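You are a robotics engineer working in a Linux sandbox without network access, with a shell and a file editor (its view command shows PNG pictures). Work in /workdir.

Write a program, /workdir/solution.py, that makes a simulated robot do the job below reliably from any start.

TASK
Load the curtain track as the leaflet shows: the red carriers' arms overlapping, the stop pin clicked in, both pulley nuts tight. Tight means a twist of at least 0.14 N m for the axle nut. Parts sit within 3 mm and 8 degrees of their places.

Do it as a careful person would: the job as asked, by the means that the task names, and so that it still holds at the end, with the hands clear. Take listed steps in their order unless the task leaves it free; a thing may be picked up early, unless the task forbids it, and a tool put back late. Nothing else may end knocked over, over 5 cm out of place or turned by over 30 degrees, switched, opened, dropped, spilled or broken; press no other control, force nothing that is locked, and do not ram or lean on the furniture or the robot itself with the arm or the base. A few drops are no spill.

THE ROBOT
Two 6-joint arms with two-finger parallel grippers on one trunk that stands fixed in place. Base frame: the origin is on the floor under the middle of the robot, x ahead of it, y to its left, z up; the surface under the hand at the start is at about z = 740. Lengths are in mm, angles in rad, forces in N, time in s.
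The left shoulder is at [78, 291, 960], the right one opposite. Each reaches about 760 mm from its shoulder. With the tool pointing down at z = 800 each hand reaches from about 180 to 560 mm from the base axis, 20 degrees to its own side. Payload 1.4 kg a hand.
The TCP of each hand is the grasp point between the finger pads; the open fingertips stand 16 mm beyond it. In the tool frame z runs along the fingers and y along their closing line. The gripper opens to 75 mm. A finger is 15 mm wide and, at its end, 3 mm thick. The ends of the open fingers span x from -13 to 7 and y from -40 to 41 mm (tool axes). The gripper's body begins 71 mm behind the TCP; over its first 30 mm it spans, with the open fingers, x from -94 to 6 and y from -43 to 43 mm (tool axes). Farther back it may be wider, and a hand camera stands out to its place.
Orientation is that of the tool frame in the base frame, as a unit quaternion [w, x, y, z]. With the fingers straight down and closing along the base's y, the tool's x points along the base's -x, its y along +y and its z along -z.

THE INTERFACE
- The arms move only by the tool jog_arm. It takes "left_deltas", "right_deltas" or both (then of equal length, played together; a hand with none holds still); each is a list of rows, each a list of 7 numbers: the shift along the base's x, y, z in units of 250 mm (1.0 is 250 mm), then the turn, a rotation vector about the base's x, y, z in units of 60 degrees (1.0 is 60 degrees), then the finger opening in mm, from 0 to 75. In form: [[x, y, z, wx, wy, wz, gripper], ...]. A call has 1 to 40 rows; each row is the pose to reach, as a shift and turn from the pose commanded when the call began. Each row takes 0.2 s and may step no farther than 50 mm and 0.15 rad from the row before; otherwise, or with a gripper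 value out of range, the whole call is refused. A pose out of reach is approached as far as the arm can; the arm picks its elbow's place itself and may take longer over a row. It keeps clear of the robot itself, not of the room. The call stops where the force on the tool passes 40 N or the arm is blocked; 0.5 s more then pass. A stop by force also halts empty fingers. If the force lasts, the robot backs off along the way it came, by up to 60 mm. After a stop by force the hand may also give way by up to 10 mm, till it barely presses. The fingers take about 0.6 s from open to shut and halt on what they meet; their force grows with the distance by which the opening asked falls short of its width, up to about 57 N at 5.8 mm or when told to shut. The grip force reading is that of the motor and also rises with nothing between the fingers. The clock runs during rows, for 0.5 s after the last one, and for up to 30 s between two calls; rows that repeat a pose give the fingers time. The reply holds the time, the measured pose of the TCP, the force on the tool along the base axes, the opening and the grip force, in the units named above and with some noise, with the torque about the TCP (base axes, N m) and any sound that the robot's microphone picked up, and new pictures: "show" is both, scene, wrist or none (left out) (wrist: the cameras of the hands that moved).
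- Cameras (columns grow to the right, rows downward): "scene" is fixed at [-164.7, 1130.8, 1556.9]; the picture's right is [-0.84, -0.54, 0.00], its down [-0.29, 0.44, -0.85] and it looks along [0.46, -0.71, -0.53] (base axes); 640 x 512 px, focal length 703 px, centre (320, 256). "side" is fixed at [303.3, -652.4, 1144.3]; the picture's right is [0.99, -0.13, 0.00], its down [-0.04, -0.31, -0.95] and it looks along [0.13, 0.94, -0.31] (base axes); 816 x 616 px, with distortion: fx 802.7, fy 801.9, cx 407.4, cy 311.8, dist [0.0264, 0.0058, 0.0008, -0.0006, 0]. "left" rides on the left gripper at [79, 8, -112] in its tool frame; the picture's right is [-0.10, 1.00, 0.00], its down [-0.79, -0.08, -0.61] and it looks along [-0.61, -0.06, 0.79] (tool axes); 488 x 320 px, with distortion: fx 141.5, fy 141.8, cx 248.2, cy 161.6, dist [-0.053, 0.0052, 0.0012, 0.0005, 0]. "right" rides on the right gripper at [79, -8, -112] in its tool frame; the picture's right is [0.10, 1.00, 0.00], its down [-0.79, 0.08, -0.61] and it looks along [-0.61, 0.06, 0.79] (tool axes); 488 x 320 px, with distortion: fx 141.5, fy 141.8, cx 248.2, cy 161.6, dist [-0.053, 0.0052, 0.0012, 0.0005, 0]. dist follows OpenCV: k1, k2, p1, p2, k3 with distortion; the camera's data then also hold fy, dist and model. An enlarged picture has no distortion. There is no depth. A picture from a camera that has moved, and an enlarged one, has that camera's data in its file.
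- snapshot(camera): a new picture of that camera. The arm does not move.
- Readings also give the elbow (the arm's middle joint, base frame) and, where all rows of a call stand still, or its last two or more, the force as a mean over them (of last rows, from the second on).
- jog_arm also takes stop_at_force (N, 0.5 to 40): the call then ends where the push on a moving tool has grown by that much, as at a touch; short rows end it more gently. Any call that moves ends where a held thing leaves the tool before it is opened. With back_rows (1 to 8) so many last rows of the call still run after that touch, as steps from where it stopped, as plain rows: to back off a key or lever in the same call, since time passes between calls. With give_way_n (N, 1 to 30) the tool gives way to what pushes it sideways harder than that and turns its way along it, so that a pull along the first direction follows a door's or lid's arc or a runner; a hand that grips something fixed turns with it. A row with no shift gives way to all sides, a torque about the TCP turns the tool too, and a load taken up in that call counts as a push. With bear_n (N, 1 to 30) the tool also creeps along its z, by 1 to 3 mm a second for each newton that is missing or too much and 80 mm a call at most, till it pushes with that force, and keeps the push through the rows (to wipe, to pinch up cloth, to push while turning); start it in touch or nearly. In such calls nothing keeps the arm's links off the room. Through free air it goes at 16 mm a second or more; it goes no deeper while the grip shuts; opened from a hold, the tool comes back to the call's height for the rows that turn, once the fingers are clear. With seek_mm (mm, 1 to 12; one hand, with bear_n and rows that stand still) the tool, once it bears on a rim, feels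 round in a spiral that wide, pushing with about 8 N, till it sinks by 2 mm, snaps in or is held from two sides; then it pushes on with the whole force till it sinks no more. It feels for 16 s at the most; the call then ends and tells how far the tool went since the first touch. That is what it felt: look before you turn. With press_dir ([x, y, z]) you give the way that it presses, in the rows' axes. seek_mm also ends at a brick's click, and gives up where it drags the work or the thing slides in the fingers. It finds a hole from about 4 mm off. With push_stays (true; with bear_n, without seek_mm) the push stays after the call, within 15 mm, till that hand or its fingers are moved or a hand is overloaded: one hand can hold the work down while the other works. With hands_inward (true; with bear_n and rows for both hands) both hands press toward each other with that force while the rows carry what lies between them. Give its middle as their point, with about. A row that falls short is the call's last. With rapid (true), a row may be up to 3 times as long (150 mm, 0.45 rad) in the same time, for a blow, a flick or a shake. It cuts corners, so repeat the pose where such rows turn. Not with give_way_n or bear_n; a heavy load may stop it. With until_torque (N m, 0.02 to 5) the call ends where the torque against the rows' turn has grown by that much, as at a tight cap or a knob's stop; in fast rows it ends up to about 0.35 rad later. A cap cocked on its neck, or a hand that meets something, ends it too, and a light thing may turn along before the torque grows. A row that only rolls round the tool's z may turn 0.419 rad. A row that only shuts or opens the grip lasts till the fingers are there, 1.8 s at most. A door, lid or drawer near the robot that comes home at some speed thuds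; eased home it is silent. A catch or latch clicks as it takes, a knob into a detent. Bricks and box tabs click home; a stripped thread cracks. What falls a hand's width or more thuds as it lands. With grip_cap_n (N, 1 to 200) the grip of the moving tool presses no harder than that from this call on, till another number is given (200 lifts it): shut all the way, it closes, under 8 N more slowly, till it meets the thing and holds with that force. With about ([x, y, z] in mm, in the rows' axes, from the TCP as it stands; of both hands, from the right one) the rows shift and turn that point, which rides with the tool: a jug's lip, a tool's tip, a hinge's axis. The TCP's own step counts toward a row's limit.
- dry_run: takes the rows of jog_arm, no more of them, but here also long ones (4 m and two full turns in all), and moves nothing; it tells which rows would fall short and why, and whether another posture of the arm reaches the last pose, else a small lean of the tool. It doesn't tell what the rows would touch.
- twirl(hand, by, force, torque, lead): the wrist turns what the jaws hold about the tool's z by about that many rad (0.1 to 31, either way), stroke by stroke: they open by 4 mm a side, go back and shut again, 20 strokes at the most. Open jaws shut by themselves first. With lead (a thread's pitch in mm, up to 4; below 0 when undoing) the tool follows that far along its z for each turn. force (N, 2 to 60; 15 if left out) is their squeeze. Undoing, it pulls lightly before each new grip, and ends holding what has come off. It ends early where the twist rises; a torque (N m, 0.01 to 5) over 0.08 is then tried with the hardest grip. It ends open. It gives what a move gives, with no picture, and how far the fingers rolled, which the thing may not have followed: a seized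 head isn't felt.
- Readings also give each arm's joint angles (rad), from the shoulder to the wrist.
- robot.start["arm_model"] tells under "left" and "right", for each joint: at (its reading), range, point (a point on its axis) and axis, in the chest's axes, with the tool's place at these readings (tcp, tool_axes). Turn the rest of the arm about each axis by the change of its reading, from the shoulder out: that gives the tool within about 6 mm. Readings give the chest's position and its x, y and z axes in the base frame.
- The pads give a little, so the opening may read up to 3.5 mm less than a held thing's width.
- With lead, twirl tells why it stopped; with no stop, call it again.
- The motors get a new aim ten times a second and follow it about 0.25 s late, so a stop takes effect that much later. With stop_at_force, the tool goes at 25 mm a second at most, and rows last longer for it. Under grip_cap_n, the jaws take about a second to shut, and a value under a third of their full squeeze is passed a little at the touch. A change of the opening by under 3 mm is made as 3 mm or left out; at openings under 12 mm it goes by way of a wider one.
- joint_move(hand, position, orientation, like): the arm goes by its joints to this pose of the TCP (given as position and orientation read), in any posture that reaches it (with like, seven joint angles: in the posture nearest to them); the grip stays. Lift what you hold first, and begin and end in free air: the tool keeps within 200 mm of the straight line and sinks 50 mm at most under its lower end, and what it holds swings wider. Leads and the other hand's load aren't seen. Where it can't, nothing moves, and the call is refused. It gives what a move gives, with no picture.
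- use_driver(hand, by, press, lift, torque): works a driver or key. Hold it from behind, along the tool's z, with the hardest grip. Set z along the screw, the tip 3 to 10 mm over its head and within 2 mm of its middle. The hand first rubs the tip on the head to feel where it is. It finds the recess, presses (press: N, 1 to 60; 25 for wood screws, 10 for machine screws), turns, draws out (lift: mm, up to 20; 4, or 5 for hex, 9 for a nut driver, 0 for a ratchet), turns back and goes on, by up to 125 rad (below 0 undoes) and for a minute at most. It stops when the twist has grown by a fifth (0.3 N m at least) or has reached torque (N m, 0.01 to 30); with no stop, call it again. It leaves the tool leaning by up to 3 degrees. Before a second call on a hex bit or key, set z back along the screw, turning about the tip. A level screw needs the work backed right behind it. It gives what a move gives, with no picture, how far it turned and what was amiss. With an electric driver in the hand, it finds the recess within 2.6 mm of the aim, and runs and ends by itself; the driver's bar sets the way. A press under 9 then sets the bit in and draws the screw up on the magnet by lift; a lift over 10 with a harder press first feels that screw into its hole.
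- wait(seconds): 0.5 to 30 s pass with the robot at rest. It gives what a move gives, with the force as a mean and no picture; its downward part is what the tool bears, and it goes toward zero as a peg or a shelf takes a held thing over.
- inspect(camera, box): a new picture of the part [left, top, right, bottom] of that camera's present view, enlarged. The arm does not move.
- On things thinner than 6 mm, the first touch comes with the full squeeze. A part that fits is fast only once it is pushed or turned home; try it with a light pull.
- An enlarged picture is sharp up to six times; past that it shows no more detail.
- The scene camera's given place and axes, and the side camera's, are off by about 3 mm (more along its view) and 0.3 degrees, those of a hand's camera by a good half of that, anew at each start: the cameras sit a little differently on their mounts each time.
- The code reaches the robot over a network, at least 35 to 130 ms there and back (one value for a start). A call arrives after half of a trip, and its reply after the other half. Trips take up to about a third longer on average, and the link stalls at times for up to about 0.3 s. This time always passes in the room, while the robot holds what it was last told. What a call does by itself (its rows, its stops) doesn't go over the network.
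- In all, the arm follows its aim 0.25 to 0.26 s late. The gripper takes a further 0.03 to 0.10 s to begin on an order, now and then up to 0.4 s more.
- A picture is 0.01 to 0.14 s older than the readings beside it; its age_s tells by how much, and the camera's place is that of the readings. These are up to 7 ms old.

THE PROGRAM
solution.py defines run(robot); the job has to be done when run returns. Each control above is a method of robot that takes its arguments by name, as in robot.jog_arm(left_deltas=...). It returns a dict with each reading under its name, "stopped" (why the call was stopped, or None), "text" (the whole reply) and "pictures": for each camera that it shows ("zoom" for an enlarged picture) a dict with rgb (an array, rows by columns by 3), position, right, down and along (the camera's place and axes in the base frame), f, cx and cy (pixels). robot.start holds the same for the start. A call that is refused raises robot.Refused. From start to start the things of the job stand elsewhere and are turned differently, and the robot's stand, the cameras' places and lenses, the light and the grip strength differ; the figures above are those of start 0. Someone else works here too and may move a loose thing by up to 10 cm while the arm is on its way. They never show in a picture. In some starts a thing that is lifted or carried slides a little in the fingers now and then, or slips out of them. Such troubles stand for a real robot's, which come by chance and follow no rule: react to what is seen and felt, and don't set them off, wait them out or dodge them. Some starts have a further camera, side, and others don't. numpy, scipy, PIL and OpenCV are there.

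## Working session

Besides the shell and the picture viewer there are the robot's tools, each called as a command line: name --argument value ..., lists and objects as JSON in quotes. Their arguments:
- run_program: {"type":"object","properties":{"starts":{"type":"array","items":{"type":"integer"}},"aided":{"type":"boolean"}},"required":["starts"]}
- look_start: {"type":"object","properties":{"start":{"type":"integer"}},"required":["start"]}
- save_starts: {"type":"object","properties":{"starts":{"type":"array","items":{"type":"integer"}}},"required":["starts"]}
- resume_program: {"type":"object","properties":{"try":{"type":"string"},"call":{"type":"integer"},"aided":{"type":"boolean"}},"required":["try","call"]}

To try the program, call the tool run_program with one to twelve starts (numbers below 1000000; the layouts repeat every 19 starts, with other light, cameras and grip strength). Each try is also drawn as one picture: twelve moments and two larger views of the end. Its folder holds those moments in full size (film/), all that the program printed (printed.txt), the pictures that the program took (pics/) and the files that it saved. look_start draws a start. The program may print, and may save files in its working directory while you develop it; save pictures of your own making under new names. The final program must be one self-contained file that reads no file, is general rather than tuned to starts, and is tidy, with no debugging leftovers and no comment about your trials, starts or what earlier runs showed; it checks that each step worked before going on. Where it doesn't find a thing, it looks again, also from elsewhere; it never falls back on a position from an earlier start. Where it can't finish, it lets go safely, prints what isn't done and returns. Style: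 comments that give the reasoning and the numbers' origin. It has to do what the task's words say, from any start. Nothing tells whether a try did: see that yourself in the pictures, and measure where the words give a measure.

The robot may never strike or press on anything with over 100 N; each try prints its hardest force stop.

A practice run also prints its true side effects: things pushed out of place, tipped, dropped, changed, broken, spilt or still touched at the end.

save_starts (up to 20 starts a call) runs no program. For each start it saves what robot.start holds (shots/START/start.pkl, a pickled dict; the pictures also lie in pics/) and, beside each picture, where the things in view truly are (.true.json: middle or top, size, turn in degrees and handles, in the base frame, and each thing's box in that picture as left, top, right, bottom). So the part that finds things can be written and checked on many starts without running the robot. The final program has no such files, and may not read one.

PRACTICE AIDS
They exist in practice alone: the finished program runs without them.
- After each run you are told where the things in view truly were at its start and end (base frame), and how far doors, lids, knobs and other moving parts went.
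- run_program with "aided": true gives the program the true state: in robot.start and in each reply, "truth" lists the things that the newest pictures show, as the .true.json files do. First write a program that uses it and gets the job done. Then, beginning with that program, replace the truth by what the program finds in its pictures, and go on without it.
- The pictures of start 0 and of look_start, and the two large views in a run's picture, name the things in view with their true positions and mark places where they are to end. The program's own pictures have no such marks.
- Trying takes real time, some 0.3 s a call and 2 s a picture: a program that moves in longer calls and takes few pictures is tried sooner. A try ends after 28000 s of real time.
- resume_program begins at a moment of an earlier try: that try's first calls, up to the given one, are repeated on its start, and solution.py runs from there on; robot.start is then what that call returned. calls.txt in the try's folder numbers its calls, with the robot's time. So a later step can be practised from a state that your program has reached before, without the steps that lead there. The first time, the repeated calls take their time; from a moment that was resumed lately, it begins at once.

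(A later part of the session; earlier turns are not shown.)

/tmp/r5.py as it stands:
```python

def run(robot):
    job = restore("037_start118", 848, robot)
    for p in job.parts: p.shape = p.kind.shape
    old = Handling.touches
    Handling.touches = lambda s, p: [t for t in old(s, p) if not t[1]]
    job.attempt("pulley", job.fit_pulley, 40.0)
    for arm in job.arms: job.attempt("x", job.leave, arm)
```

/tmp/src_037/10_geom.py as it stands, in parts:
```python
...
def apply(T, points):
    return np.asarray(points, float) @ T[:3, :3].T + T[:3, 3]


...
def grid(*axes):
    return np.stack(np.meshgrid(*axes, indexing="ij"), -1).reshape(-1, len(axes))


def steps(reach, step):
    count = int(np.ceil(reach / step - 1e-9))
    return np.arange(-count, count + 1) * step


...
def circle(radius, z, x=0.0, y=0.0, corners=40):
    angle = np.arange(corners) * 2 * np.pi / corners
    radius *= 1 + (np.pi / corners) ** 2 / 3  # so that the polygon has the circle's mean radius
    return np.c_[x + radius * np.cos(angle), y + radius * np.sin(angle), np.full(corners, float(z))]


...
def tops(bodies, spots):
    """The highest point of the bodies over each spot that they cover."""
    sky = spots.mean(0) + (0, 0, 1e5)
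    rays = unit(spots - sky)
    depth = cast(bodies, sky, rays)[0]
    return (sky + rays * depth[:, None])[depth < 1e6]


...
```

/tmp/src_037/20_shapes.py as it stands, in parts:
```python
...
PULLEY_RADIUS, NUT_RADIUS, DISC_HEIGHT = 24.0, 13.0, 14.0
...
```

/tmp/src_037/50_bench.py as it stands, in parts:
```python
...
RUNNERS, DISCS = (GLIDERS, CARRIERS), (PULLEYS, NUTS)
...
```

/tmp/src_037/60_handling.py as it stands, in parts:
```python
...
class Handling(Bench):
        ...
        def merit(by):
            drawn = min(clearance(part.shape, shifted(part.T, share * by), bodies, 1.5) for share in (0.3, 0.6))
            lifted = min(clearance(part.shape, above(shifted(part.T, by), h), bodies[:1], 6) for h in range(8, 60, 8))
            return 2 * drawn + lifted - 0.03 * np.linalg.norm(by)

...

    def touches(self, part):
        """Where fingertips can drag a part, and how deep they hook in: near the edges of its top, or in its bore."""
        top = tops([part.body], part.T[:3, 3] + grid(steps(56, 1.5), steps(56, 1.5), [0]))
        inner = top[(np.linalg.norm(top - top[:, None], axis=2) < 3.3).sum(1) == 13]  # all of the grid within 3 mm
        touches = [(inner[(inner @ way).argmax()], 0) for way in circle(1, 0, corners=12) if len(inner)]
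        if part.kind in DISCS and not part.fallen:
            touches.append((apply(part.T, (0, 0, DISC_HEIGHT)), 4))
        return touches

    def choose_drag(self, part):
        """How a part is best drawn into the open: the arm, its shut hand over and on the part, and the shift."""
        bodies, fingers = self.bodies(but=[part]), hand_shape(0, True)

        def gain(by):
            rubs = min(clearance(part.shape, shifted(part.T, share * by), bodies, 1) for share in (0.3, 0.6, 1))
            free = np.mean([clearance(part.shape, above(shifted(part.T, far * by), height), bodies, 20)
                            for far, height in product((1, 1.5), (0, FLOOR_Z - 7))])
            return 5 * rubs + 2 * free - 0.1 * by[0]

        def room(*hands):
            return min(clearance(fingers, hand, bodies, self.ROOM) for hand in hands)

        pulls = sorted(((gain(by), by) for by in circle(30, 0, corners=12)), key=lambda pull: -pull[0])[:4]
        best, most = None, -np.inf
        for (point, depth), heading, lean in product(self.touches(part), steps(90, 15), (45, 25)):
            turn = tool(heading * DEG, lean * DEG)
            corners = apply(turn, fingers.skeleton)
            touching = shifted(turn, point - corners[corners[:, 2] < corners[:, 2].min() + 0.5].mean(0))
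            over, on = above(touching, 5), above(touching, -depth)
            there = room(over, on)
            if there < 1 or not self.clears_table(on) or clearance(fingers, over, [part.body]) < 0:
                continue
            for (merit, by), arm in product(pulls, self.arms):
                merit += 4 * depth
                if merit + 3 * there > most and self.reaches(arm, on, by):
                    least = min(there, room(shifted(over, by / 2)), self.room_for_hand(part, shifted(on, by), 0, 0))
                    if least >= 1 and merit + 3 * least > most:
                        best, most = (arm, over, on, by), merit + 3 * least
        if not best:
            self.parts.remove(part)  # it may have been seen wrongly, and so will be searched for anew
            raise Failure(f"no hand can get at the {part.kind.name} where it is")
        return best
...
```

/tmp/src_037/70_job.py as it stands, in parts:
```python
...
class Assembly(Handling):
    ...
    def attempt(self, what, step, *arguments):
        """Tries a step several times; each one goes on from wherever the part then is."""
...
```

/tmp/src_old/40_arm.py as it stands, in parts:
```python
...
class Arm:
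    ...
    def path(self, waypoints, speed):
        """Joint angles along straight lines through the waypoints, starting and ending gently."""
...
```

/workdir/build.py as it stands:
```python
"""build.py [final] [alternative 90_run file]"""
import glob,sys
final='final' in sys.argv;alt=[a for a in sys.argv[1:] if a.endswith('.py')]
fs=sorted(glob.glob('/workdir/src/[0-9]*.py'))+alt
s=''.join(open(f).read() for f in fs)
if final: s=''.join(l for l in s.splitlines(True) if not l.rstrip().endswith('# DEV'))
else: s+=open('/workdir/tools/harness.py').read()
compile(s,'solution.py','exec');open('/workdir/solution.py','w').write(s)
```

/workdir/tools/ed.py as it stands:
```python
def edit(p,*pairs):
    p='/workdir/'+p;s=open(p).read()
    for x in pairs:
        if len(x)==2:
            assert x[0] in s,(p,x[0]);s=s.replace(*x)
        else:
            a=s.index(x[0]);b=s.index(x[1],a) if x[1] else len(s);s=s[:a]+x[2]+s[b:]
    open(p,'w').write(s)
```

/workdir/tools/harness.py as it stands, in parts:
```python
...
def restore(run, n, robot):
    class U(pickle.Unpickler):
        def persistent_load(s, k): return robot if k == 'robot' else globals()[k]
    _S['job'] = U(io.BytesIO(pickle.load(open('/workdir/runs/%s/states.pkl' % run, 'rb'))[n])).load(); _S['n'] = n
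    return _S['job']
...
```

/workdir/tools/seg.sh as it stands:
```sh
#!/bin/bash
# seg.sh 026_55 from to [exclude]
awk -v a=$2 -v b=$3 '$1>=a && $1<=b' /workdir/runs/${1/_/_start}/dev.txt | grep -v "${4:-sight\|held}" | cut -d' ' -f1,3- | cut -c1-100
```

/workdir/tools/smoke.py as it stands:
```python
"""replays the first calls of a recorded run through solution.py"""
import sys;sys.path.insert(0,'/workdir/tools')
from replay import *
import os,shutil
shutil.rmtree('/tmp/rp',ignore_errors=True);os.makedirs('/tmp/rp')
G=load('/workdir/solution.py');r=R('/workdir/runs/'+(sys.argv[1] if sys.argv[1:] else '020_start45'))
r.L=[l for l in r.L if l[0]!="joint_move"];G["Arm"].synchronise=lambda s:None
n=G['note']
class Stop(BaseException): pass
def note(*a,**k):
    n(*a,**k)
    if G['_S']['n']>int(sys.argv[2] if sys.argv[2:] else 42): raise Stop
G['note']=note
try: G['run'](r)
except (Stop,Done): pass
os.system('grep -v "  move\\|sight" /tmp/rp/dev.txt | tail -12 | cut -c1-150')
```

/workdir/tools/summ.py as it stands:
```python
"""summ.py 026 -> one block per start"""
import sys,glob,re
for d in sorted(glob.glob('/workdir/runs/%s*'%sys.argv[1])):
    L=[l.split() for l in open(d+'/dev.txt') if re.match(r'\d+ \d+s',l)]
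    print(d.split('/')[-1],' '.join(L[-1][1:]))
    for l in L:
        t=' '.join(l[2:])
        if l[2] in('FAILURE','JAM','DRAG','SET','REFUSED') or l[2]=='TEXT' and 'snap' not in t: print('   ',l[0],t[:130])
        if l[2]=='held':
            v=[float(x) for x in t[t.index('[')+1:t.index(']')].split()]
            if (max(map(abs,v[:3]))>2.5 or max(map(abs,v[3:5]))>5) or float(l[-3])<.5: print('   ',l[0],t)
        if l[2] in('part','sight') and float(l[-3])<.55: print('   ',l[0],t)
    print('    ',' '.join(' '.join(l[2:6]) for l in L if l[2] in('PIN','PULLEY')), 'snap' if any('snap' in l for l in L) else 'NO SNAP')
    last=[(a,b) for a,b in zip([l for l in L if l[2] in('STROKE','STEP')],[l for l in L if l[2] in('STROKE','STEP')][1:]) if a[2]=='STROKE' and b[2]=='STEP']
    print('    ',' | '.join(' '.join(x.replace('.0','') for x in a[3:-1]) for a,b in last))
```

```bash
cd /workdir && cat > /tmp/e1.py <<'EOF'
import sys;sys.path.insert(0,'/workdir/tools')
from ed import edit
edit('src/60_handling.py',
("    def touches(self, part):","    def choose_drag(",'''    def touches(self, part):
        """Where fingertips can drag a part: points of its top, how deep they hook in there, and that hold's merit.

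        They tend to slip off near an edge, but under the track that may be all that they reach.
        """
        top = tops([part.body], part.T[:3, 3] + grid(steps(56, 1.5), steps(56, 1.5), [0]))
        touches = [(apply(part.T, (0, 0, DISC_HEIGHT)), 4, 24)] if part.kind in DISCS and not part.fallen else []
        for margin in (8, 3.2):
            all_round = (np.linalg.norm(grid(steps(margin, 1.5), steps(margin, 1.5)), axis=1) < margin).sum()
            inner = top[(np.linalg.norm(top - top[:, None], axis=2) < margin).sum(1) >= all_round]
            touches += [(inner[(inner @ way).argmax()], 0, 2 * margin) for way in circle(1, 0, corners=8) if len(inner)]
        return touches

'''),
("for (point, depth), heading, lean in","for (point, depth, hold), heading, lean in"),
("merit += 4 * depth","merit += hold"))
EOF
python /tmp/e1.py && python build.py /tmp/r5.py
```

```text
(no output)
```

resume_program --try "037_start118" --call 848

```text
start 118: the program ran to its end; ended at 1105 s after 177 calls; force stops 0; side effects: none; picture: runs/039_start118/film.png
truly, at the start (base frame, mm): curtain glider middle [418.0, 206.0, 767.0], turned -79.0 degrees; curtain glider middle [397.0, 80.0, 767.0], turned -70.0 degrees; curtain glider middle [393.0, -4.0, 767.0], turned -117.0 degrees; curtain glider middle [518.0, -4.0, 767.0], turned -74.0 degrees; master carrier middle [504.0, 393.0, 767.0], turned -78.0 degrees; master carrier middle [528.0, 203.0, 767.0], turned 69.0 degrees; curtain glider middle [493.0, 280.0, 767.0], turned -78.0 degrees; curtain glider middle [547.0, 87.0, 767.0], turned -58.0 degrees; curtain glider middle [470.0, -22.0, 767.0], turned -85.0 degrees; curtain glider middle [546.0, -145.0, 767.0], turned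 -112.0 degrees; cord pulley middle [617.0, 415.0, 747.0], turned -94.0 degrees; cord pulley middle [412.0, 496.0, 747.0], turned -53.0 degrees; stop pin middle [602.0, -130.0, 763.0], turned -90.0 degrees; axle nut middle [368.0, 352.0, 747.0], turned 179.0 degrees; axle nut middle [385.0, 408.0, 747.0], turned 177.0 degrees
truly, at the end (base frame, mm): curtain glider middle [577.0, 358.0, 808.0], turned -91.0 degrees; curtain glider middle [578.0, 297.0, 808.0], turned -90.0 degrees; curtain glider middle [578.0, 177.0, 808.0], turned -91.0 degrees; curtain glider middle [577.0, 146.0, 808.0], turned -90.0 degrees; master carrier middle [578.0, 247.0, 808.0], turned -91.0 degrees; master carrier middle [577.0, 226.0, 808.0], turned 89.0 degrees; curtain glider middle [576.0, 389.0, 808.0], turned -91.0 degrees; curtain glider middle [578.0, 327.0, 808.0], turned -91.0 degrees; curtain glider middle [577.0, 115.0, 808.0], turned -90.0 degrees; curtain glider middle [576.0, 85.0, 808.0], turned -89.0 degrees; cord pulley middle [630.0, 85.0, 788.0], turned 175.0 degrees; cord pulley middle [629.0, 375.0, 788.0], turned -78.0 degrees; stop pin middle [577.0, 66.0, 793.0], turned -33.0 degrees; axle nut middle [368.0, 352.0, 747.0], turned 179.0 degrees; axle nut middle [385.0, 408.0, 747.0], turned 177.0 degrees
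pulley: the left arm was stopped: stopped in row 9 (left hand): the held thing left the tool; the commanded pose is now the measured one
```

```bash
cd /workdir && tools/seg.sh 039_118 845 1030 "sight\|held\|spot\|aim" | grep -B1 -A1 "DRAG\|TAKE\|FAIL\|SET\|fingers\|move 10\|move 9" | grep -v "^--" | head -90
```

```text
848 STEP pulley 
850 DRAG left [-10.0 19.0 28.8] [5.0 -5.0 -7.1] [0.0 30.7 0.0] 
851   move 2 [-0.7 0.1 -2.2] [-0.9 0.4 -1.0] 
859   move 3 [-3.0 1.3 -1.7] [-3.0 -1.3 1.7] 
860   move 9 [0.4 -4.2 -1.4] [0.5 -0.3 3.4] 
861   move 5 [0.7 -0.3 -1.3] [-0.8 -0.7 -0.8] 
862   fingers 64.00 64.30 
864 part [4.0 -0.3 -0.3 0.0 0.1 -1.4] 0.83 144 #4
864 TAKE left pulley [623.6 433.2 739.7] -4.24 1.80 9.00 6.00 
865   move 3 [-0.4 -0.1 0.4] [-1.3 -1.6 0.2] 
876 part [0.3 -0.3 0.1 -0.0 -0.1 1.0] 0.71 340 #7
877   fingers 0 44.70 
878   move 6 [-1.3 -0.7 -5.1] [-0.3 -0.2 -2.2] 
880 AT [42.6 391.0 63.4] [1.0 0.3] -2.53 
880 SET DOWN [500.5 429.7 740.0] 45.92 0.00 [-0.4 0.7 2.2 -0.5 1.3 -0.2] 
881   move 2 [-0.3 -0.2 -2.5] [-1.8 0.0 -0.5] 
885   fingers 0 0.00 
886   fingers 8.00 8.00 
888   move 2 [0.9 0.9 2.8] [-0.3 0.0 -0.4] 
889   move 9 [0.9 -0.5 1.1] [-1.1 -0.1 -1.0] 
890   move 11 [-0.4 1.8 1.7] [-1.6 -1.8 -1.5] 
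918   move 6 [-1.4 -0.9 -1.6] [-0.4 1.2 0.9] 
920 TAKE left pulley [475.7 437.3 763.7] -17.53 5.58 16.00 6.00 
921   move 13 [-0.2 -1.5 0.5] [-2.0 0.2 -0.3] 
927 part [0.3 -0.4 0.0 -0.0 0.1 1.3] 0.86 325 #23
928   fingers 0 46.10 
929   move 6 [0.9 0.2 -1.9] [0.3 0.4 -1.5] 
931 AT [-104.8 396.6 90.4] [54.2 -17.7] -15.26 
931 SET DOWN [475.5 429.8 764.2] 92.65 90.55 [-0.4 0.9 1.3 1.0 1.7 1.2] 
932   move 19 [-0.8 -0.5 -3.1] [-1.0 -1.6 0.0] 
935   move 5 [-1.7 -1.1 1.7] [-0.7 1.3 5.7] 
936   fingers 64.00 64.10 
937   move 5 [0.2 0.2 -0.7] [-0.2 0.2 -0.4] 
937 TAKE left pulley [473.7 428.6 764.0] 93.07 7.04 16.00 6.00 
938   move 3 [0.1 0.1 -1.3] [0.0 0.2 -0.3] 
945 part [0.6 -0.6 0.3 0.2 0.1 -0.5] 0.92 358 #31
947   fingers 0 45.60 
948   move 6 [-0.9 -0.1 -0.4] [-0.4 -0.7 -0.9] 
950 AT [-107.1 388.0 92.3] [-0.5 57.0] -87.09 
950 SET DOWN [475.5 429.8 748.2] 2.78 20.00 [-0.4 0.7 2.3 -0.7 1.3 -0.2] 
951   move 19 [-1.2 1.6 -0.6] [0.2 0.3 0.4] 
954   move 5 [0.6 0.7 0.5] [-1.5 0.0 0.1] 
955   fingers 64.00 63.60 
956   move 5 [2.1 0.8 3.5] [-0.9 0.1 -0.9] 
956 TAKE left pulley [476.2 430.6 740.0] 3.17 5.98 16.00 6.00 
957   move 3 [0.8 0.5 2.4] [-0.2 -0.1 0.2] 
964 part [0.3 -0.2 0.3 0.2 0.2 0.3] 0.81 390 #39
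966   fingers 0 45.10 
967   move 6 [-0.6 0.0 0.0] [-0.1 0.3 -2.2] 
1014   move 5 [2.5 -1.9 13.5] [-3.2 1.8 7.9] 
1015   fingers 60.00 59.80 
1016   move 5 [0.8 -0.1 -2.1] [2.9 -0.8 -0.1] 
```

```bash
cd /workdir && cat > /tmp/r5.py <<'EOF'

def run(robot):
    job = restore("035_start102", 757, robot)
    for p in job.parts: p.shape = p.kind.shape
    job.surveys = 1
    job.attempt("pulley", job.fit_pulley, 40.0)
    for arm in job.arms: job.attempt("x", job.leave, arm)
EOF
python build.py /tmp/r5.py
```

```text
(no output)
```

resume_program --try "035_start102" --call 757

```text
start 102: the program ran to its end; ended at 1354 s after 278 calls; force stops 0; side effects: none; picture: runs/040_start102/film.png
truly, at the start (base frame, mm): curtain glider middle [414.0, 141.0, 767.0], turned -109.0 degrees; curtain glider middle [367.0, 59.0, 767.0], turned -86.0 degrees; curtain glider middle [528.0, 19.0, 767.0], turned -118.0 degrees; curtain glider middle [466.0, -156.0, 767.0], turned -72.0 degrees; master carrier middle [533.0, 238.0, 767.0], turned -122.0 degrees; master carrier middle [430.0, 247.0, 767.0], turned 92.0 degrees; curtain glider middle [508.0, 158.0, 767.0], turned -67.0 degrees; curtain glider middle [419.0, 74.0, 767.0], turned -91.0 degrees; curtain glider middle [491.0, 74.0, 767.0], turned -66.0 degrees; curtain glider middle [564.0, -60.0, 767.0], turned -60.0 degrees; cord pulley middle [510.0, 388.0, 747.0], turned -82.0 degrees; cord pulley middle [497.0, 530.0, 747.0], turned -73.0 degrees; stop pin middle [602.0, -130.0, 763.0], turned -90.0 degrees; axle nut middle [424.0, 370.0, 747.0], turned -152.0 degrees; axle nut middle [400.0, 424.0, 747.0], turned 171.0 degrees
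truly, at the end (base frame, mm): curtain glider middle [577.0, 358.0, 808.0], turned -90.0 degrees; curtain glider middle [578.0, 178.0, 808.0], turned -91.0 degrees; curtain glider middle [577.0, 146.0, 808.0], turned -91.0 degrees; curtain glider middle [577.0, 84.0, 808.0], turned -91.0 degrees; master carrier middle [577.0, 247.0, 808.0], turned -90.0 degrees; master carrier middle [577.0, 227.0, 808.0], turned 90.0 degrees; curtain glider middle [576.0, 389.0, 808.0], turned -91.0 degrees; curtain glider middle [578.0, 297.0, 808.0], turned -90.0 degrees; curtain glider middle [577.0, 327.0, 808.0], turned -90.0 degrees; curtain glider middle [576.0, 115.0, 808.0], turned -91.0 degrees; cord pulley middle [590.0, 384.0, 747.0], turned -83.0 degrees; cord pulley middle [629.0, 375.0, 788.0], turned -100.0 degrees; stop pin middle [577.0, 66.0, 793.0], turned -33.0 degrees; axle nut middle [424.0, 370.0, 747.0], turned -152.0 degrees; axle nut middle [400.0, 424.0, 747.0], turned 171.0 degrees
pulley: no hand can get at the pulley where it is
pulley: no hand can get at the pulley where it is
pulley: no hand can get at the pulley where it is
pulley: no hand can get at the pulley where it is
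pulley: no hand can get at the pulley where it is
pulley: no hand can get at the pulley where it is
pulley: no hand can get at the pulley where it is
pulley: no hand can get at the pulley where it is
```

```bash
cd /workdir && export OMP_NUM_THREADS=1 && python build.py && python tools/smoke.py 026_start40 27 | tail -3 | cut -c1-200; CHECK=1 python tools/fake.py 4 | uniq | cut -c1-200
```

```text
27 59s part [-0.4 -0.4 0.2 -0.0 0.1 1.4] 0.84 168 #10
28 61s STEP clearing the left hand 
28 61s END real 28 cpu 28 
   pass_on glider [ 546. -144.] -22 -> [496.99 -14.51]
   drag [617. 415.] -> [629.27 436.26]
   pass_on pulley [629.27 436.26] -4 -> [496.98 435.49]
4 left: [] sim 610 calls 368 cpu 69 {'pulley 2': 0.0}
```

run_program --starts '[200,201,202,203,204,205,206,207,208,209,210,211]'

```text
start 200: the program ran to its end; ended at 1659 s after 1409 calls; force stops 0; side effects: none; picture: runs/041_start200/film.png
truly, at the start (base frame, mm): curtain glider middle [409.0, 134.0, 767.0], turned -95.0 degrees; curtain glider middle [396.0, 64.0, 767.0], turned -112.0 degrees; curtain glider middle [530.0, -116.0, 767.0], turned -86.0 degrees; curtain glider middle [372.0, -89.0, 767.0], turned -107.0 degrees; master carrier middle [389.0, 238.0, 767.0], turned -84.0 degrees; master carrier middle [542.0, 242.0, 767.0], turned 114.0 degrees; curtain glider middle [485.0, 178.0, 767.0], turned -105.0 degrees; curtain glider middle [496.0, 91.0, 767.0], turned -58.0 degrees; curtain glider middle [438.0, -25.0, 767.0], turned -72.0 degrees; curtain glider middle [514.0, -10.0, 767.0], turned -121.0 degrees; cord pulley middle [572.0, 485.0, 747.0], turned -68.0 degrees; cord pulley middle [540.0, 413.0, 747.0], turned -90.0 degrees; stop pin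 middle [602.0, -130.0, 763.0], turned -90.0 degrees; axle nut middle [407.0, 360.0, 747.0], turned -162.0 degrees; axle nut middle [404.0, 449.0, 747.0], turned -173.0 degrees
truly, at the end (base frame, mm): curtain glider middle [576.0, 358.0, 808.0], turned -91.0 degrees; curtain glider middle [578.0, 296.0, 808.0], turned -91.0 degrees; curtain glider middle [577.0, 84.0, 808.0], turned -89.0 degrees; curtain glider middle [577.0, 116.0, 808.0], turned -89.0 degrees; master carrier middle [578.0, 247.0, 808.0], turned -90.0 degrees; master carrier middle [578.0, 227.0, 808.0], turned 90.0 degrees; curtain glider middle [578.0, 389.0, 808.0], turned -90.0 degrees; curtain glider middle [577.0, 327.0, 808.0], turned -90.0 degrees; curtain glider middle [577.0, 146.0, 808.0], turned -89.0 degrees; curtain glider middle [577.0, 178.0, 808.0], turned -90.0 degrees; cord pulley middle [629.0, 375.0, 788.0], turned -70.0 degrees; cord pulley middle [630.0, 84.0, 788.0], turned -71.0 degrees; stop pin middle [577.0, 66.0, 793.0], turned -33.0 degrees; axle nut middle [629.0, 85.0, 803.0], turned 169.0 degrees; axle nut middle [629.0, 375.0, 803.0], turned 174.0 degrees
axle nut 2: the left arm cannot follow its path
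axle nut 2: the nut is not between the fingers
The curtain track is loaded.

start 201: the program ran to its end; ended at 1618 s after 1262 calls; force stops 0; side effects: none; picture: runs/041_start201/film.png
truly, at the start (base frame, mm): curtain glider middle [431.0, 220.0, 767.0], turned -95.0 degrees; curtain glider middle [371.0, 209.0, 767.0], turned -103.0 degrees; curtain glider middle [526.0, 87.0, 767.0], turned -109.0 degrees; curtain glider middle [363.0, 61.0, 767.0], turned -95.0 degrees; master carrier middle [420.0, 321.0, 767.0], turned -79.0 degrees; master carrier middle [484.0, 281.0, 767.0], turned 83.0 degrees; curtain glider middle [435.0, 131.0, 767.0], turned -78.0 degrees; curtain glider middle [544.0, 12.0, 767.0], turned -111.0 degrees; curtain glider middle [604.0, -3.0, 767.0], turned -102.0 degrees; curtain glider middle [474.0, -81.0, 767.0], turned -103.0 degrees; cord pulley middle [490.0, 420.0, 747.0], turned -68.0 degrees; cord pulley middle [583.0, 554.0, 747.0], turned -114.0 degrees; stop pin middle [602.0, -130.0, 763.0], turned -90.0 degrees; axle nut middle [366.0, 382.0, 747.0], turned -175.0 degrees; axle nut middle [502.0, 556.0, 747.0], turned -146.0 degrees
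truly, at the end (base frame, mm): curtain glider middle [576.0, 389.0, 808.0], turned -90.0 degrees; curtain glider middle [577.0, 359.0, 808.0], turned -91.0 degrees; curtain glider middle [577.0, 297.0, 808.0], turned -91.0 degrees; curtain glider middle [576.0, 177.0, 808.0], turned -90.0 degrees; master carrier middle [577.0, 247.0, 808.0], turned -91.0 degrees; master carrier middle [577.0, 227.0, 808.0], turned 89.0 degrees; curtain glider middle [578.0, 328.0, 808.0], turned -91.0 degrees; curtain glider middle [577.0, 147.0, 808.0], turned -89.0 degrees; curtain glider middle [577.0, 117.0, 808.0], turned -90.0 degrees; curtain glider middle [576.0, 86.0, 808.0], turned -88.0 degrees; cord pulley middle [629.0, 86.0, 788.0], turned -25.0 degrees; cord pulley middle [629.0, 376.0, 788.0], turned -141.0 degrees; stop pin middle [577.0, 66.0, 793.0], turned -40.0 degrees; axle nut middle [629.0, 85.0, 803.0], turned 148.0 degrees; axle nut middle [629.0, 375.0, 803.0], turned -164.0 degrees
The curtain track is loaded.

start 202: the program ran to its end; ended at 1707 s after 1367 calls; force stops 0; side effects: none; picture: runs/041_start202/film.png
truly, at the start (base frame, mm): curtain glider middle [450.0, 251.0, 767.0], turned -73.0 degrees; curtain glider middle [376.0, 124.0, 767.0], turned -80.0 degrees; curtain glider middle [424.0, 2.0, 767.0], turned -112.0 degrees; curtain glider middle [438.0, -145.0, 767.0], turned -82.0 degrees; master carrier middle [393.0, 294.0, 767.0], turned -102.0 degrees; master carrier middle [530.0, 206.0, 767.0], turned 72.0 degrees; curtain glider middle [426.0, 176.0, 767.0], turned -114.0 degrees; curtain glider middle [476.0, 80.0, 767.0], turned -116.0 degrees; curtain glider middle [532.0, 28.0, 767.0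], turned -87.0 degrees; curtain glider middle [524.0, -118.0, 767.0], turned -58.0 degrees; cord pulley middle [554.0, 444.0, 747.0], turned -76.0 degrees; cord pulley middle [499.0, 522.0, 747.0], turned -62.0 degrees; stop pin middle [602.0, -130.0, 763.0], turned -90.0 degrees; axle nut middle [374.0, 372.0, 747.0], turned -180.0 degrees; axle nut middle [400.0, 464.0, 747.0], turned -171.0 degrees
truly, at the end (base frame, mm): curtain glider middle [576.0, 389.0, 808.0], turned -90.0 degrees; curtain glider middle [577.0, 327.0, 808.0], turned -91.0 degrees; curtain glider middle [577.0, 146.0, 808.0], turned -91.0 degrees; curtain glider middle [576.0, 85.0, 808.0], turned -90.0 degrees; master carrier middle [578.0, 247.0, 808.0], turned -91.0 degrees; master carrier middle [577.0, 227.0, 808.0], turned 88.0 degrees; curtain glider middle [577.0, 358.0, 808.0], turned -90.0 degrees; curtain glider middle [577.0, 297.0, 808.0], turned -91.0 degrees; curtain glider middle [578.0, 177.0, 808.0], turned -91.0 degrees; curtain glider middle [577.0, 115.0, 808.0], turned -90.0 degrees; cord pulley middle [630.0, 85.0, 788.0], turned -65.0 degrees; cord pulley middle [629.0, 375.0, 788.0], turned -79.0 degrees; stop pin middle [577.0, 66.0, 793.0], turned -41.0 degrees; axle nut middle [629.0, 85.0, 803.0], turned 146.0 degrees; axle nut middle [629.0, 375.0, 803.0], turned 169.0 degrees
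The curtain track is loaded.

start 203: the program ran to its end; ended at 1569 s after 1314 calls; force stops 1, the hardest at 40 N; side effects: none; picture: runs/041_start203/film.png
truly, at the start (base frame, mm): curtain glider middle [384.0, 163.0, 767.0], turned -110.0 degrees; curtain glider middle [416.0, 55.0, 767.0], turned -105.0 degrees; curtain glider middle [401.0, 1.0, 767.0], turned -85.0 degrees; curtain glider middle [533.0, -60.0, 767.0], turned -61.0 degrees; master carrier middle [373.0, 317.0, 767.0], turned -105.0 degrees; master carrier middle [523.0, 245.0, 767.0], turned 102.0 degrees; curtain glider middle [429.0, 277.0, 767.0], turned -69.0 degrees; curtain glider middle [467.0, 150.0, 767.0], turned -81.0 degrees; curtain glider middle [482.0, 21.0, 767.0], turned -55.0 degrees; curtain glider middle [519.0, -112.0, 767.0], turned -81.0 degrees; cord pulley middle [522.0, 412.0, 747.0], turned -122.0 degrees; cord pulley middle [593.0, 538.0, 747.0], turned -114.0 degrees; stop pin middle [602.0, -130.0, 763.0], turned -90.0 degrees; axle nut middle [413.0, 396.0, 747.0], turned 152.0 degrees; axle nut middle [387.0, 516.0, 747.0], turned -171.0 degrees
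truly, at the end (base frame, mm): curtain glider middle [576.0, 359.0, 808.0], turned -91.0 degrees; curtain glider middle [578.0, 296.0, 808.0], turned -90.0 degrees; curtain glider middle [578.0, 146.0, 808.0], turned -90.0 degrees; curtain glider middle [577.0, 116.0, 808.0], turned -92.0 degrees; master carrier middle [578.0, 247.0, 808.0], turned -90.0 degrees; master carrier middle [578.0, 227.0, 808.0], turned 89.0 degrees; curtain glider middle [576.0, 389.0, 808.0], turned -91.0 degrees; curtain glider middle [576.0, 328.0, 808.0], turned -89.0 degrees; curtain glider middle [577.0, 177.0, 808.0], turned -91.0 degrees; curtain glider middle [577.0, 85.0, 808.0], turned -91.0 degrees; cord pulley middle [629.0, 86.0, 788.0], turned -96.0 degrees; cord pulley middle [629.0, 376.0, 788.0], turned -126.0 degrees; stop pin middle [577.0, 66.0, 794.0], turned -31.0 degrees; axle nut middle [629.0, 85.0, 803.0], turned 120.0 degrees; axle nut middle [629.0, 375.0, 803.0], turned 165.0 degrees
stop pin: the right arm was stopped: stopped in row 2 (right hand): the force on the tool passed its limit at 40 N (the readings are from after the stop); the commanded pose is now the measured one
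The curtain track is loaded.

start 204: the program ran to its end; ended at 1727 s after 1506 calls; force stops 0; side effects: none; picture: runs/041_start204/film.png
truly, at the start (base frame, mm): curtain glider middle [466.0, 263.0, 767.0], turned -65.0 degrees; curtain glider middle [436.0, 205.0, 767.0], turned -89.0 degrees; curtain glider middle [422.0, -25.0, 767.0], turned -113.0 degrees; curtain glider middle [517.0, -123.0, 767.0], turned -79.0 degrees; master carrier middle [390.0, 276.0, 767.0], turned -64.0 degrees; master carrier middle [532.0, 205.0, 767.0], turned 61.0 degrees; curtain glider middle [431.0, 135.0, 767.0], turned -117.0 degrees; curtain glider middle [502.0, 69.0, 767.0], turned -106.0 degrees; curtain glider middle [535.0, -36.0, 767.0], turned -123.0 degrees; curtain glider middle [442.0, 47.0, 767.0], turned -92.0 degrees; cord pulley middle [513.0, 380.0, 747.0], turned -117.0 degrees; cord pulley middle [595.0, 479.0, 747.0], turned -103.0 degrees; stop pin middle [602.0, -130.0, 763.0], turned -90.0 degrees; axle nut middle [399.0, 345.0, 747.0], turned -160.0 degrees; axle nut middle [412.0, 416.0, 747.0], turned 169.0 degrees
truly, at the end (base frame, mm): curtain glider middle [576.0, 389.0, 808.0], turned -90.0 degrees; curtain glider middle [576.0, 358.0, 808.0], turned -90.0 degrees; curtain glider middle [577.0, 146.0, 808.0], turned -90.0 degrees; curtain glider middle [576.0, 84.0, 808.0], turned -90.0 degrees; master carrier middle [577.0, 247.0, 808.0], turned -91.0 degrees; master carrier middle [577.0, 227.0, 808.0], turned 90.0 degrees; curtain glider middle [577.0, 327.0, 808.0], turned -91.0 degrees; curtain glider middle [576.0, 297.0, 808.0], turned -90.0 degrees; curtain glider middle [577.0, 115.0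, 808.0], turned -90.0 degrees; curtain glider middle [577.0, 177.0, 808.0], turned -90.0 degrees; cord pulley middle [629.0, 84.0, 788.0], turned -134.0 degrees; cord pulley middle [629.0, 375.0, 788.0], turned -95.0 degrees; stop pin middle [577.0, 66.0, 793.0], turned -32.0 degrees; axle nut middle [629.0, 85.0, 803.0], turned 178.0 degrees; axle nut middle [629.0, 375.0, 803.0], turned 162.0 degrees
The curtain track is loaded.

start 205: the program ran to its end; ended at 1594 s after 1354 calls; force stops 0; side effects: none; picture: runs/041_start205/film.png
truly, at the start (base frame, mm): curtain glider middle [377.0, 166.0, 767.0], turned -65.0 degrees; curtain glider middle [372.0, 78.0, 767.0], turned -96.0 degrees; curtain glider middle [399.0, -4.0, 767.0], turned -79.0 degrees; curtain glider middle [516.0, -127.0, 767.0], turned -77.0 degrees; master carrier middle [413.0, 257.0, 767.0], turned -89.0 degrees; master carrier middle [531.0, 227.0, 767.0], turned 88.0 degrees; curtain glider middle [432.0, 141.0, 767.0], turned -118.0 degrees; curtain glider middle [491.0, 50.0, 767.0], turned -80.0 degrees; curtain glider middle [557.0, -53.0, 767.0], turned -107.0 degrees; curtain glider middle [456.0, -10.0, 767.0], turned -68.0 degrees; cord pulley middle [518.0, 385.0, 747.0], turned -98.0 degrees; cord pulley middle [505.0, 504.0, 747.0], turned -59.0 degrees; stop pin middle [602.0, -130.0, 763.0], turned -90.0 degrees; axle nut middle [371.0, 337.0, 747.0], turned -146.0 degrees; axle nut middle [404.0, 536.0, 747.0], turned -163.0 degrees
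truly, at the end (base frame, mm): curtain glider middle [576.0, 389.0, 808.0], turned -90.0 degrees; curtain glider middle [578.0, 328.0, 808.0], turned -90.0 degrees; curtain glider middle [576.0, 177.0, 808.0], turned -91.0 degrees; curtain glider middle [576.0, 84.0, 808.0], turned -90.0 degrees; master carrier middle [578.0, 247.0, 808.0], turned -90.0 degrees; master carrier middle [578.0, 226.0, 808.0], turned 89.0 degrees; curtain glider middle [577.0, 358.0, 808.0], turned -90.0 degrees; curtain glider middle [578.0, 297.0, 808.0], turned -91.0 degrees; curtain glider middle [577.0, 115.0, 808.0], turned -90.0 degrees; curtain glider middle [577.0, 146.0, 808.0], turned -90.0 degrees; cord pulley middle [630.0, 85.0, 788.0], turned -85.0 degrees; cord pulley middle [629.0, 375.0, 788.0], turned -73.0 degrees; stop pin middle [577.0, 66.0, 793.0], turned -33.0 degrees; axle nut middle [629.0, 85.0, 803.0], turned -161.0 degrees; axle nut middle [629.0, 375.0, 803.0], turned 165.0 degrees
The curtain track is loaded.

start 206: the program ran to its end; ended at 1652 s after 1376 calls; force stops 0; side effects: none; picture: runs/041_start206/film.png
truly, at the start (base frame, mm): curtain glider middle [521.0, 222.0, 767.0], turned -112.0 degrees; curtain glider middle [516.0, 30.0, 767.0], turned -85.0 degrees; curtain glider middle [379.0, 46.0, 767.0], turned -121.0 degrees; curtain glider middle [363.0, -95.0, 767.0], turned -96.0 degrees; master carrier middle [383.0, 257.0, 767.0], turned -108.0 degrees; master carrier middle [457.0, 244.0, 767.0], turned 101.0 degrees; curtain glider middle [436.0, 149.0, 767.0], turned -115.0 degrees; curtain glider middle [483.0, 87.0, 767.0], turned -110.0 degrees; curtain glider middle [571.0, -72.0, 767.0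], turned -81.0 degrees; curtain glider middle [521.0, -134.0, 767.0], turned -122.0 degrees; cord pulley middle [523.0, 413.0, 747.0], turned -73.0 degrees; cord pulley middle [400.0, 359.0, 747.0], turned -95.0 degrees; stop pin middle [602.0, -130.0, 763.0], turned -90.0 degrees; axle nut middle [426.0, 433.0, 747.0], turned -165.0 degrees; axle nut middle [370.0, 454.0, 747.0], turned -170.0 degrees
truly, at the end (base frame, mm): curtain glider middle [578.0, 388.0, 808.0], turned -90.0 degrees; curtain glider middle [578.0, 177.0, 808.0], turned -89.0 degrees; curtain glider middle [578.0, 297.0, 808.0], turned -91.0 degrees; curtain glider middle [577.0, 115.0, 808.0], turned -89.0 degrees; master carrier middle [578.0, 248.0, 808.0], turned -90.0 degrees; master carrier middle [578.0, 226.0, 808.0], turned 90.0 degrees; curtain glider middle [577.0, 358.0, 808.0], turned -91.0 degrees; curtain glider middle [577.0, 327.0, 808.0], turned -90.0 degrees; curtain glider middle [578.0, 146.0, 808.0], turned -89.0 degrees; curtain glider middle [577.0, 84.0, 808.0], turned -92.0 degrees; cord pulley middle [630.0, 375.0, 788.0], turned -69.0 degrees; cord pulley middle [629.0, 84.0, 788.0], turned -32.0 degrees; stop pin middle [577.0, 66.0, 793.0], turned -36.0 degrees; axle nut middle [629.0, 85.0, 803.0], turned 159.0 degrees; axle nut middle [629.0, 375.0, 803.0], turned 170.0 degrees
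pulley 2: a pulley is no longer where it was
The curtain track is loaded.

start 207: the program ran to its end; ended at 1640 s after 1433 calls; force stops 0; side effects: none; picture: runs/041_start207/film.png
truly, at the start (base frame, mm): curtain glider middle [380.0, 208.0, 767.0], turned -71.0 degrees; curtain glider middle [402.0, 105.0, 767.0], turned -95.0 degrees; curtain glider middle [388.0, 32.0, 767.0], turned -110.0 degrees; curtain glider middle [406.0, -82.0, 767.0], turned -84.0 degrees; master carrier middle [394.0, 285.0, 767.0], turned -93.0 degrees; master carrier middle [482.0, 286.0, 767.0], turned 115.0 degrees; curtain glider middle [455.0, 179.0, 767.0], turned -95.0 degrees; curtain glider middle [525.0, 153.0, 767.0], turned -97.0 degrees; curtain glider middle [572.0, 0.0, 767.0], turned -109.0 degrees; curtain glider middle [469.0, -45.0, 767.0], turned -78.0 degrees; cord pulley middle [483.0, 448.0, 747.0], turned -51.0 degrees; cord pulley middle [450.0, 562.0, 747.0], turned -56.0 degrees; stop pin middle [602.0, -80.0, 763.0], turned -90.0 degrees; axle nut middle [372.0, 464.0, 747.0], turned 175.0 degrees; axle nut middle [388.0, 532.0, 747.0], turned -170.0 degrees
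truly, at the end (base frame, mm): curtain glider middle [576.0, 439.0, 808.0], turned -90.0 degrees; curtain glider middle [577.0, 346.0, 808.0], turned -90.0 degrees; curtain glider middle [577.0, 228.0, 808.0], turned -90.0 degrees; curtain glider middle [577.0, 135.0, 808.0], turned -91.0 degrees; master carrier middle [577.0, 297.0, 808.0], turned -91.0 degrees; master carrier middle [577.0, 277.0, 808.0], turned 90.0 degrees; curtain glider middle [576.0, 408.0, 808.0], turned -90.0 degrees; curtain glider middle [577.0, 377.0, 808.0], turned -92.0 degrees; curtain glider middle [577.0, 197.0, 808.0], turned -90.0 degrees; curtain glider middle [577.0, 166.0, 808.0], turned -90.0 degrees; cord pulley middle [629.0, 135.0, 788.0], turned -68.0 degrees; cord pulley middle [629.0, 426.0, 788.0], turned -80.0 degrees; stop pin middle [577.0, 116.0, 793.0], turned -51.0 degrees; axle nut middle [629.0, 135.0, 803.0], turned 144.0 degrees; axle nut middle [629.0, 425.0, 803.0], turned 162.0 degrees
The curtain track is loaded.

start 208: the program ran to its end; ended at 1596 s after 1291 calls; force stops 0; side effects: none; picture: runs/041_start208/film.png
truly, at the start (base frame, mm): curtain glider middle [506.0, 207.0, 767.0], turned -88.0 degrees; curtain glider middle [522.0, -27.0, 767.0], turned -110.0 degrees; curtain glider middle [405.0, 88.0, 767.0], turned -93.0 degrees; curtain glider middle [528.0, 53.0, 767.0], turned -86.0 degrees; master carrier middle [366.0, 257.0, 767.0], turned -93.0 degrees; master carrier middle [476.0, 278.0, 767.0], turned 67.0 degrees; curtain glider middle [460.0, 131.0, 767.0], turned -125.0 degrees; curtain glider middle [382.0, 165.0, 767.0], turned -97.0 degrees; curtain glider middle [450.0, 50.0, 767.0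], turned -95.0 degrees; curtain glider middle [518.0, -118.0, 767.0], turned -94.0 degrees; cord pulley middle [484.0, 383.0, 747.0], turned -90.0 degrees; cord pulley middle [606.0, 534.0, 747.0], turned -59.0 degrees; stop pin middle [602.0, -130.0, 763.0], turned -90.0 degrees; axle nut middle [374.0, 353.0, 747.0], turned -157.0 degrees; axle nut middle [416.0, 408.0, 747.0], turned -179.0 degrees
truly, at the end (base frame, mm): curtain glider middle [576.0, 389.0, 808.0], turned -90.0 degrees; curtain glider middle [577.0, 115.0, 808.0], turned -91.0 degrees; curtain glider middle [577.0, 297.0, 808.0], turned -90.0 degrees; curtain glider middle [576.0, 177.0, 808.0], turned -91.0 degrees; master carrier middle [578.0, 247.0, 808.0], turned -91.0 degrees; master carrier middle [577.0, 227.0, 808.0], turned 89.0 degrees; curtain glider middle [577.0, 328.0, 808.0], turned -90.0 degrees; curtain glider middle [576.0, 358.0, 808.0], turned -90.0 degrees; curtain glider middle [576.0, 146.0, 808.0], turned -91.0 degrees; curtain glider middle [577.0, 85.0, 808.0], turned -91.0 degrees; cord pulley middle [630.0, 85.0, 788.0], turned -104.0 degrees; cord pulley middle [630.0, 375.0, 788.0], turned -76.0 degrees; stop pin middle [577.0, 66.0, 793.0], turned -44.0 degrees; axle nut middle [629.0, 85.0, 803.0], turned 176.0 degrees; axle nut middle [629.0, 375.0, 803.0], turned 169.0 degrees
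The curtain track is loaded.

start 209: the program ran to its end; ended at 1619 s after 1288 calls; force stops 0; side effects: none; picture: runs/041_start209/film.png
truly, at the start (base frame, mm): curtain glider middle [396.0, 128.0, 767.0], turned -94.0 degrees; curtain glider middle [530.0, 42.0, 767.0], turned -124.0 degrees; curtain glider middle [379.0, -7.0, 767.0], turned -107.0 degrees; curtain glider middle [425.0, -102.0, 767.0], turned -67.0 degrees; master carrier middle [389.0, 289.0, 767.0], turned -71.0 degrees; master carrier middle [488.0, 268.0, 767.0], turned 110.0 degrees; curtain glider middle [498.0, 176.0, 767.0], turned -58.0 degrees; curtain glider middle [444.0, 110.0, 767.0], turned -72.0 degrees; curtain glider middle [597.0, 22.0, 767.0], turned -90.0 degrees; curtain glider middle [531.0, -55.0, 767.0], turned -66.0 degrees; cord pulley middle [548.0, 445.0, 747.0], turned -102.0 degrees; cord pulley middle [548.0, 562.0, 747.0], turned -108.0 degrees; stop pin middle [602.0, -130.0, 763.0], turned -90.0 degrees; axle nut middle [418.0, 365.0, 747.0], turned -178.0 degrees; axle nut middle [383.0, 453.0, 747.0], turned -176.0 degrees
truly, at the end (base frame, mm): curtain glider middle [576.0, 359.0, 808.0], turned -90.0 degrees; curtain glider middle [577.0, 296.0, 808.0], turned -91.0 degrees; curtain glider middle [577.0, 146.0, 808.0], turned -91.0 degrees; curtain glider middle [577.0, 85.0, 808.0], turned -90.0 degrees; master carrier middle [578.0, 246.0, 808.0], turned -90.0 degrees; master carrier middle [578.0, 226.0, 808.0], turned 89.0 degrees; curtain glider middle [577.0, 389.0, 808.0], turned -90.0 degrees; curtain glider middle [578.0, 327.0, 808.0], turned -91.0 degrees; curtain glider middle [577.0, 177.0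, 808.0], turned -90.0 degrees; curtain glider middle [578.0, 115.0, 808.0], turned -89.0 degrees; cord pulley middle [630.0, 85.0, 788.0], turned -80.0 degrees; cord pulley middle [630.0, 375.0, 788.0], turned -128.0 degrees; stop pin middle [577.0, 66.0, 793.0], turned -33.0 degrees; axle nut middle [629.0, 85.0, 803.0], turned 157.0 degrees; axle nut middle [629.0, 375.0, 803.0], turned 148.0 degrees
The curtain track is loaded.

start 210: the program ran to its end; ended at 1783 s after 1464 calls; force stops 0; side effects: none; picture: runs/041_start210/film.png
truly, at the start (base frame, mm): curtain glider middle [520.0, 177.0, 767.0], turned -106.0 degrees; curtain glider middle [375.0, 124.0, 767.0], turned -105.0 degrees; curtain glider middle [389.0, 55.0, 767.0], turned -76.0 degrees; curtain glider middle [408.0, -43.0, 767.0], turned -120.0 degrees; master carrier middle [375.0, 223.0, 767.0], turned -99.0 degrees; master carrier middle [540.0, 262.0, 767.0], turned 119.0 degrees; curtain glider middle [471.0, 139.0, 767.0], turned -72.0 degrees; curtain glider middle [552.0, 21.0, 767.0], turned -123.0 degrees; curtain glider middle [453.0, 18.0, 767.0], turned -102.0 degrees; curtain glider middle [506.0, -35.0, 767.0], turned -103.0 degrees; cord pulley middle [529.0, 397.0, 747.0], turned -100.0 degrees; cord pulley middle [534.0, 502.0, 747.0], turned -73.0 degrees; stop pin middle [602.0, -130.0, 763.0], turned -90.0 degrees; axle nut middle [406.0, 340.0, 747.0], turned -171.0 degrees; axle nut middle [421.0, 460.0, 747.0], turned 167.0 degrees
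truly, at the end (base frame, mm): curtain glider middle [576.0, 389.0, 808.0], turned -90.0 degrees; curtain glider middle [578.0, 327.0, 808.0], turned -89.0 degrees; curtain glider middle [576.0, 297.0, 808.0], turned -90.0 degrees; curtain glider middle [577.0, 84.0, 808.0], turned -91.0 degrees; master carrier middle [578.0, 248.0, 808.0], turned -90.0 degrees; master carrier middle [578.0, 228.0, 808.0], turned 90.0 degrees; curtain glider middle [577.0, 359.0, 808.0], turned -89.0 degrees; curtain glider middle [577.0, 178.0, 808.0], turned -90.0 degrees; curtain glider middle [577.0, 146.0, 808.0], turned -90.0 degrees; curtain glider middle [577.0, 115.0, 808.0], turned -91.0 degrees; cord pulley middle [630.0, 85.0, 788.0], turned -120.0 degrees; cord pulley middle [629.0, 375.0, 788.0], turned -84.0 degrees; stop pin middle [577.0, 66.0, 793.0], turned -31.0 degrees; axle nut middle [629.0, 85.0, 803.0], turned 171.0 degrees; axle nut middle [629.0, 375.0, 803.0], turned 138.0 degrees
The curtain track is loaded.

start 211: the program ran to its end; ended at 1612 s after 1349 calls; force stops 0; side effects: none; picture: runs/041_start211/film.png
truly, at the start (base frame, mm): curtain glider middle [429.0, 137.0, 767.0], turned -82.0 degrees; curtain glider middle [532.0, 101.0, 767.0], turned -109.0 degrees; curtain glider middle [381.0, 26.0, 767.0], turned -105.0 degrees; curtain glider middle [448.0, -150.0, 767.0], turned -112.0 degrees; master carrier middle [396.0, 274.0, 767.0], turned -98.0 degrees; master carrier middle [493.0, 264.0, 767.0], turned 90.0 degrees; curtain glider middle [508.0, 161.0, 767.0], turned -95.0 degrees; curtain glider middle [549.0, 18.0, 767.0], turned -79.0 degrees; curtain glider middle [456.0, -13.0, 767.0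], turned -84.0 degrees; curtain glider middle [564.0, -76.0, 767.0], turned -109.0 degrees; cord pulley middle [565.0, 432.0, 747.0], turned -79.0 degrees; cord pulley middle [491.0, 412.0, 747.0], turned -68.0 degrees; stop pin middle [602.0, -130.0, 763.0], turned -90.0 degrees; axle nut middle [385.0, 395.0, 747.0], turned 164.0 degrees; axle nut middle [375.0, 471.0, 747.0], turned -161.0 degrees
truly, at the end (base frame, mm): curtain glider middle [577.0, 358.0, 808.0], turned -90.0 degrees; curtain glider middle [577.0, 328.0, 808.0], turned -90.0 degrees; curtain glider middle [578.0, 297.0, 808.0], turned -90.0 degrees; curtain glider middle [576.0, 85.0, 808.0], turned -90.0 degrees; master carrier middle [578.0, 247.0, 808.0], turned -90.0 degrees; master carrier middle [578.0, 227.0, 808.0], turned 90.0 degrees; curtain glider middle [577.0, 389.0, 808.0], turned -92.0 degrees; curtain glider middle [577.0, 178.0, 808.0], turned -89.0 degrees; curtain glider middle [576.0, 146.0, 808.0], turned -90.0 degrees; curtain glider middle [576.0, 115.0, 808.0], turned -90.0 degrees; cord pulley middle [630.0, 375.0, 788.0], turned -4.0 degrees; cord pulley middle [629.0, 85.0, 788.0], turned -81.0 degrees; stop pin middle [577.0, 66.0, 793.0], turned -38.0 degrees; axle nut middle [629.0, 85.0, 803.0], turned 136.0 degrees; axle nut middle [629.0, 375.0, 803.0], turned 179.0 degrees
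The curtain track is loaded.
```

```bash
cd /workdir && cp -r src /tmp/src_041 && python tools/summ.py 041 | grep -v "SET DOWN\|JAM" | cut -c1-150
```

```text
041_start200 1659s END real 2323 cpu 340
    538 held [-0.5 0.2 2.6 0.0 -0.1 -0.2] 0.85 199 #264
    777 sight left [7.1 5.4 2.0 -0.3 -0.0 -0.3] 0.18 520 #377
    783 sight left [1.2 -1.0 -1.7 0.3 0.2 0.3] 0.48 299 #382
    1034 FAILURE the left arm cannot follow its pathTraceback (most recent call last):
  File "/workdir/tools/summ.py", line 12, in <module>
    if l[2] in('part','sight') and float(l[-3])<.55: print('   ',l[0],t)
                                   ~~~~~^^^^^^^
ValueError: could not convert string to float: '0.0]'
```

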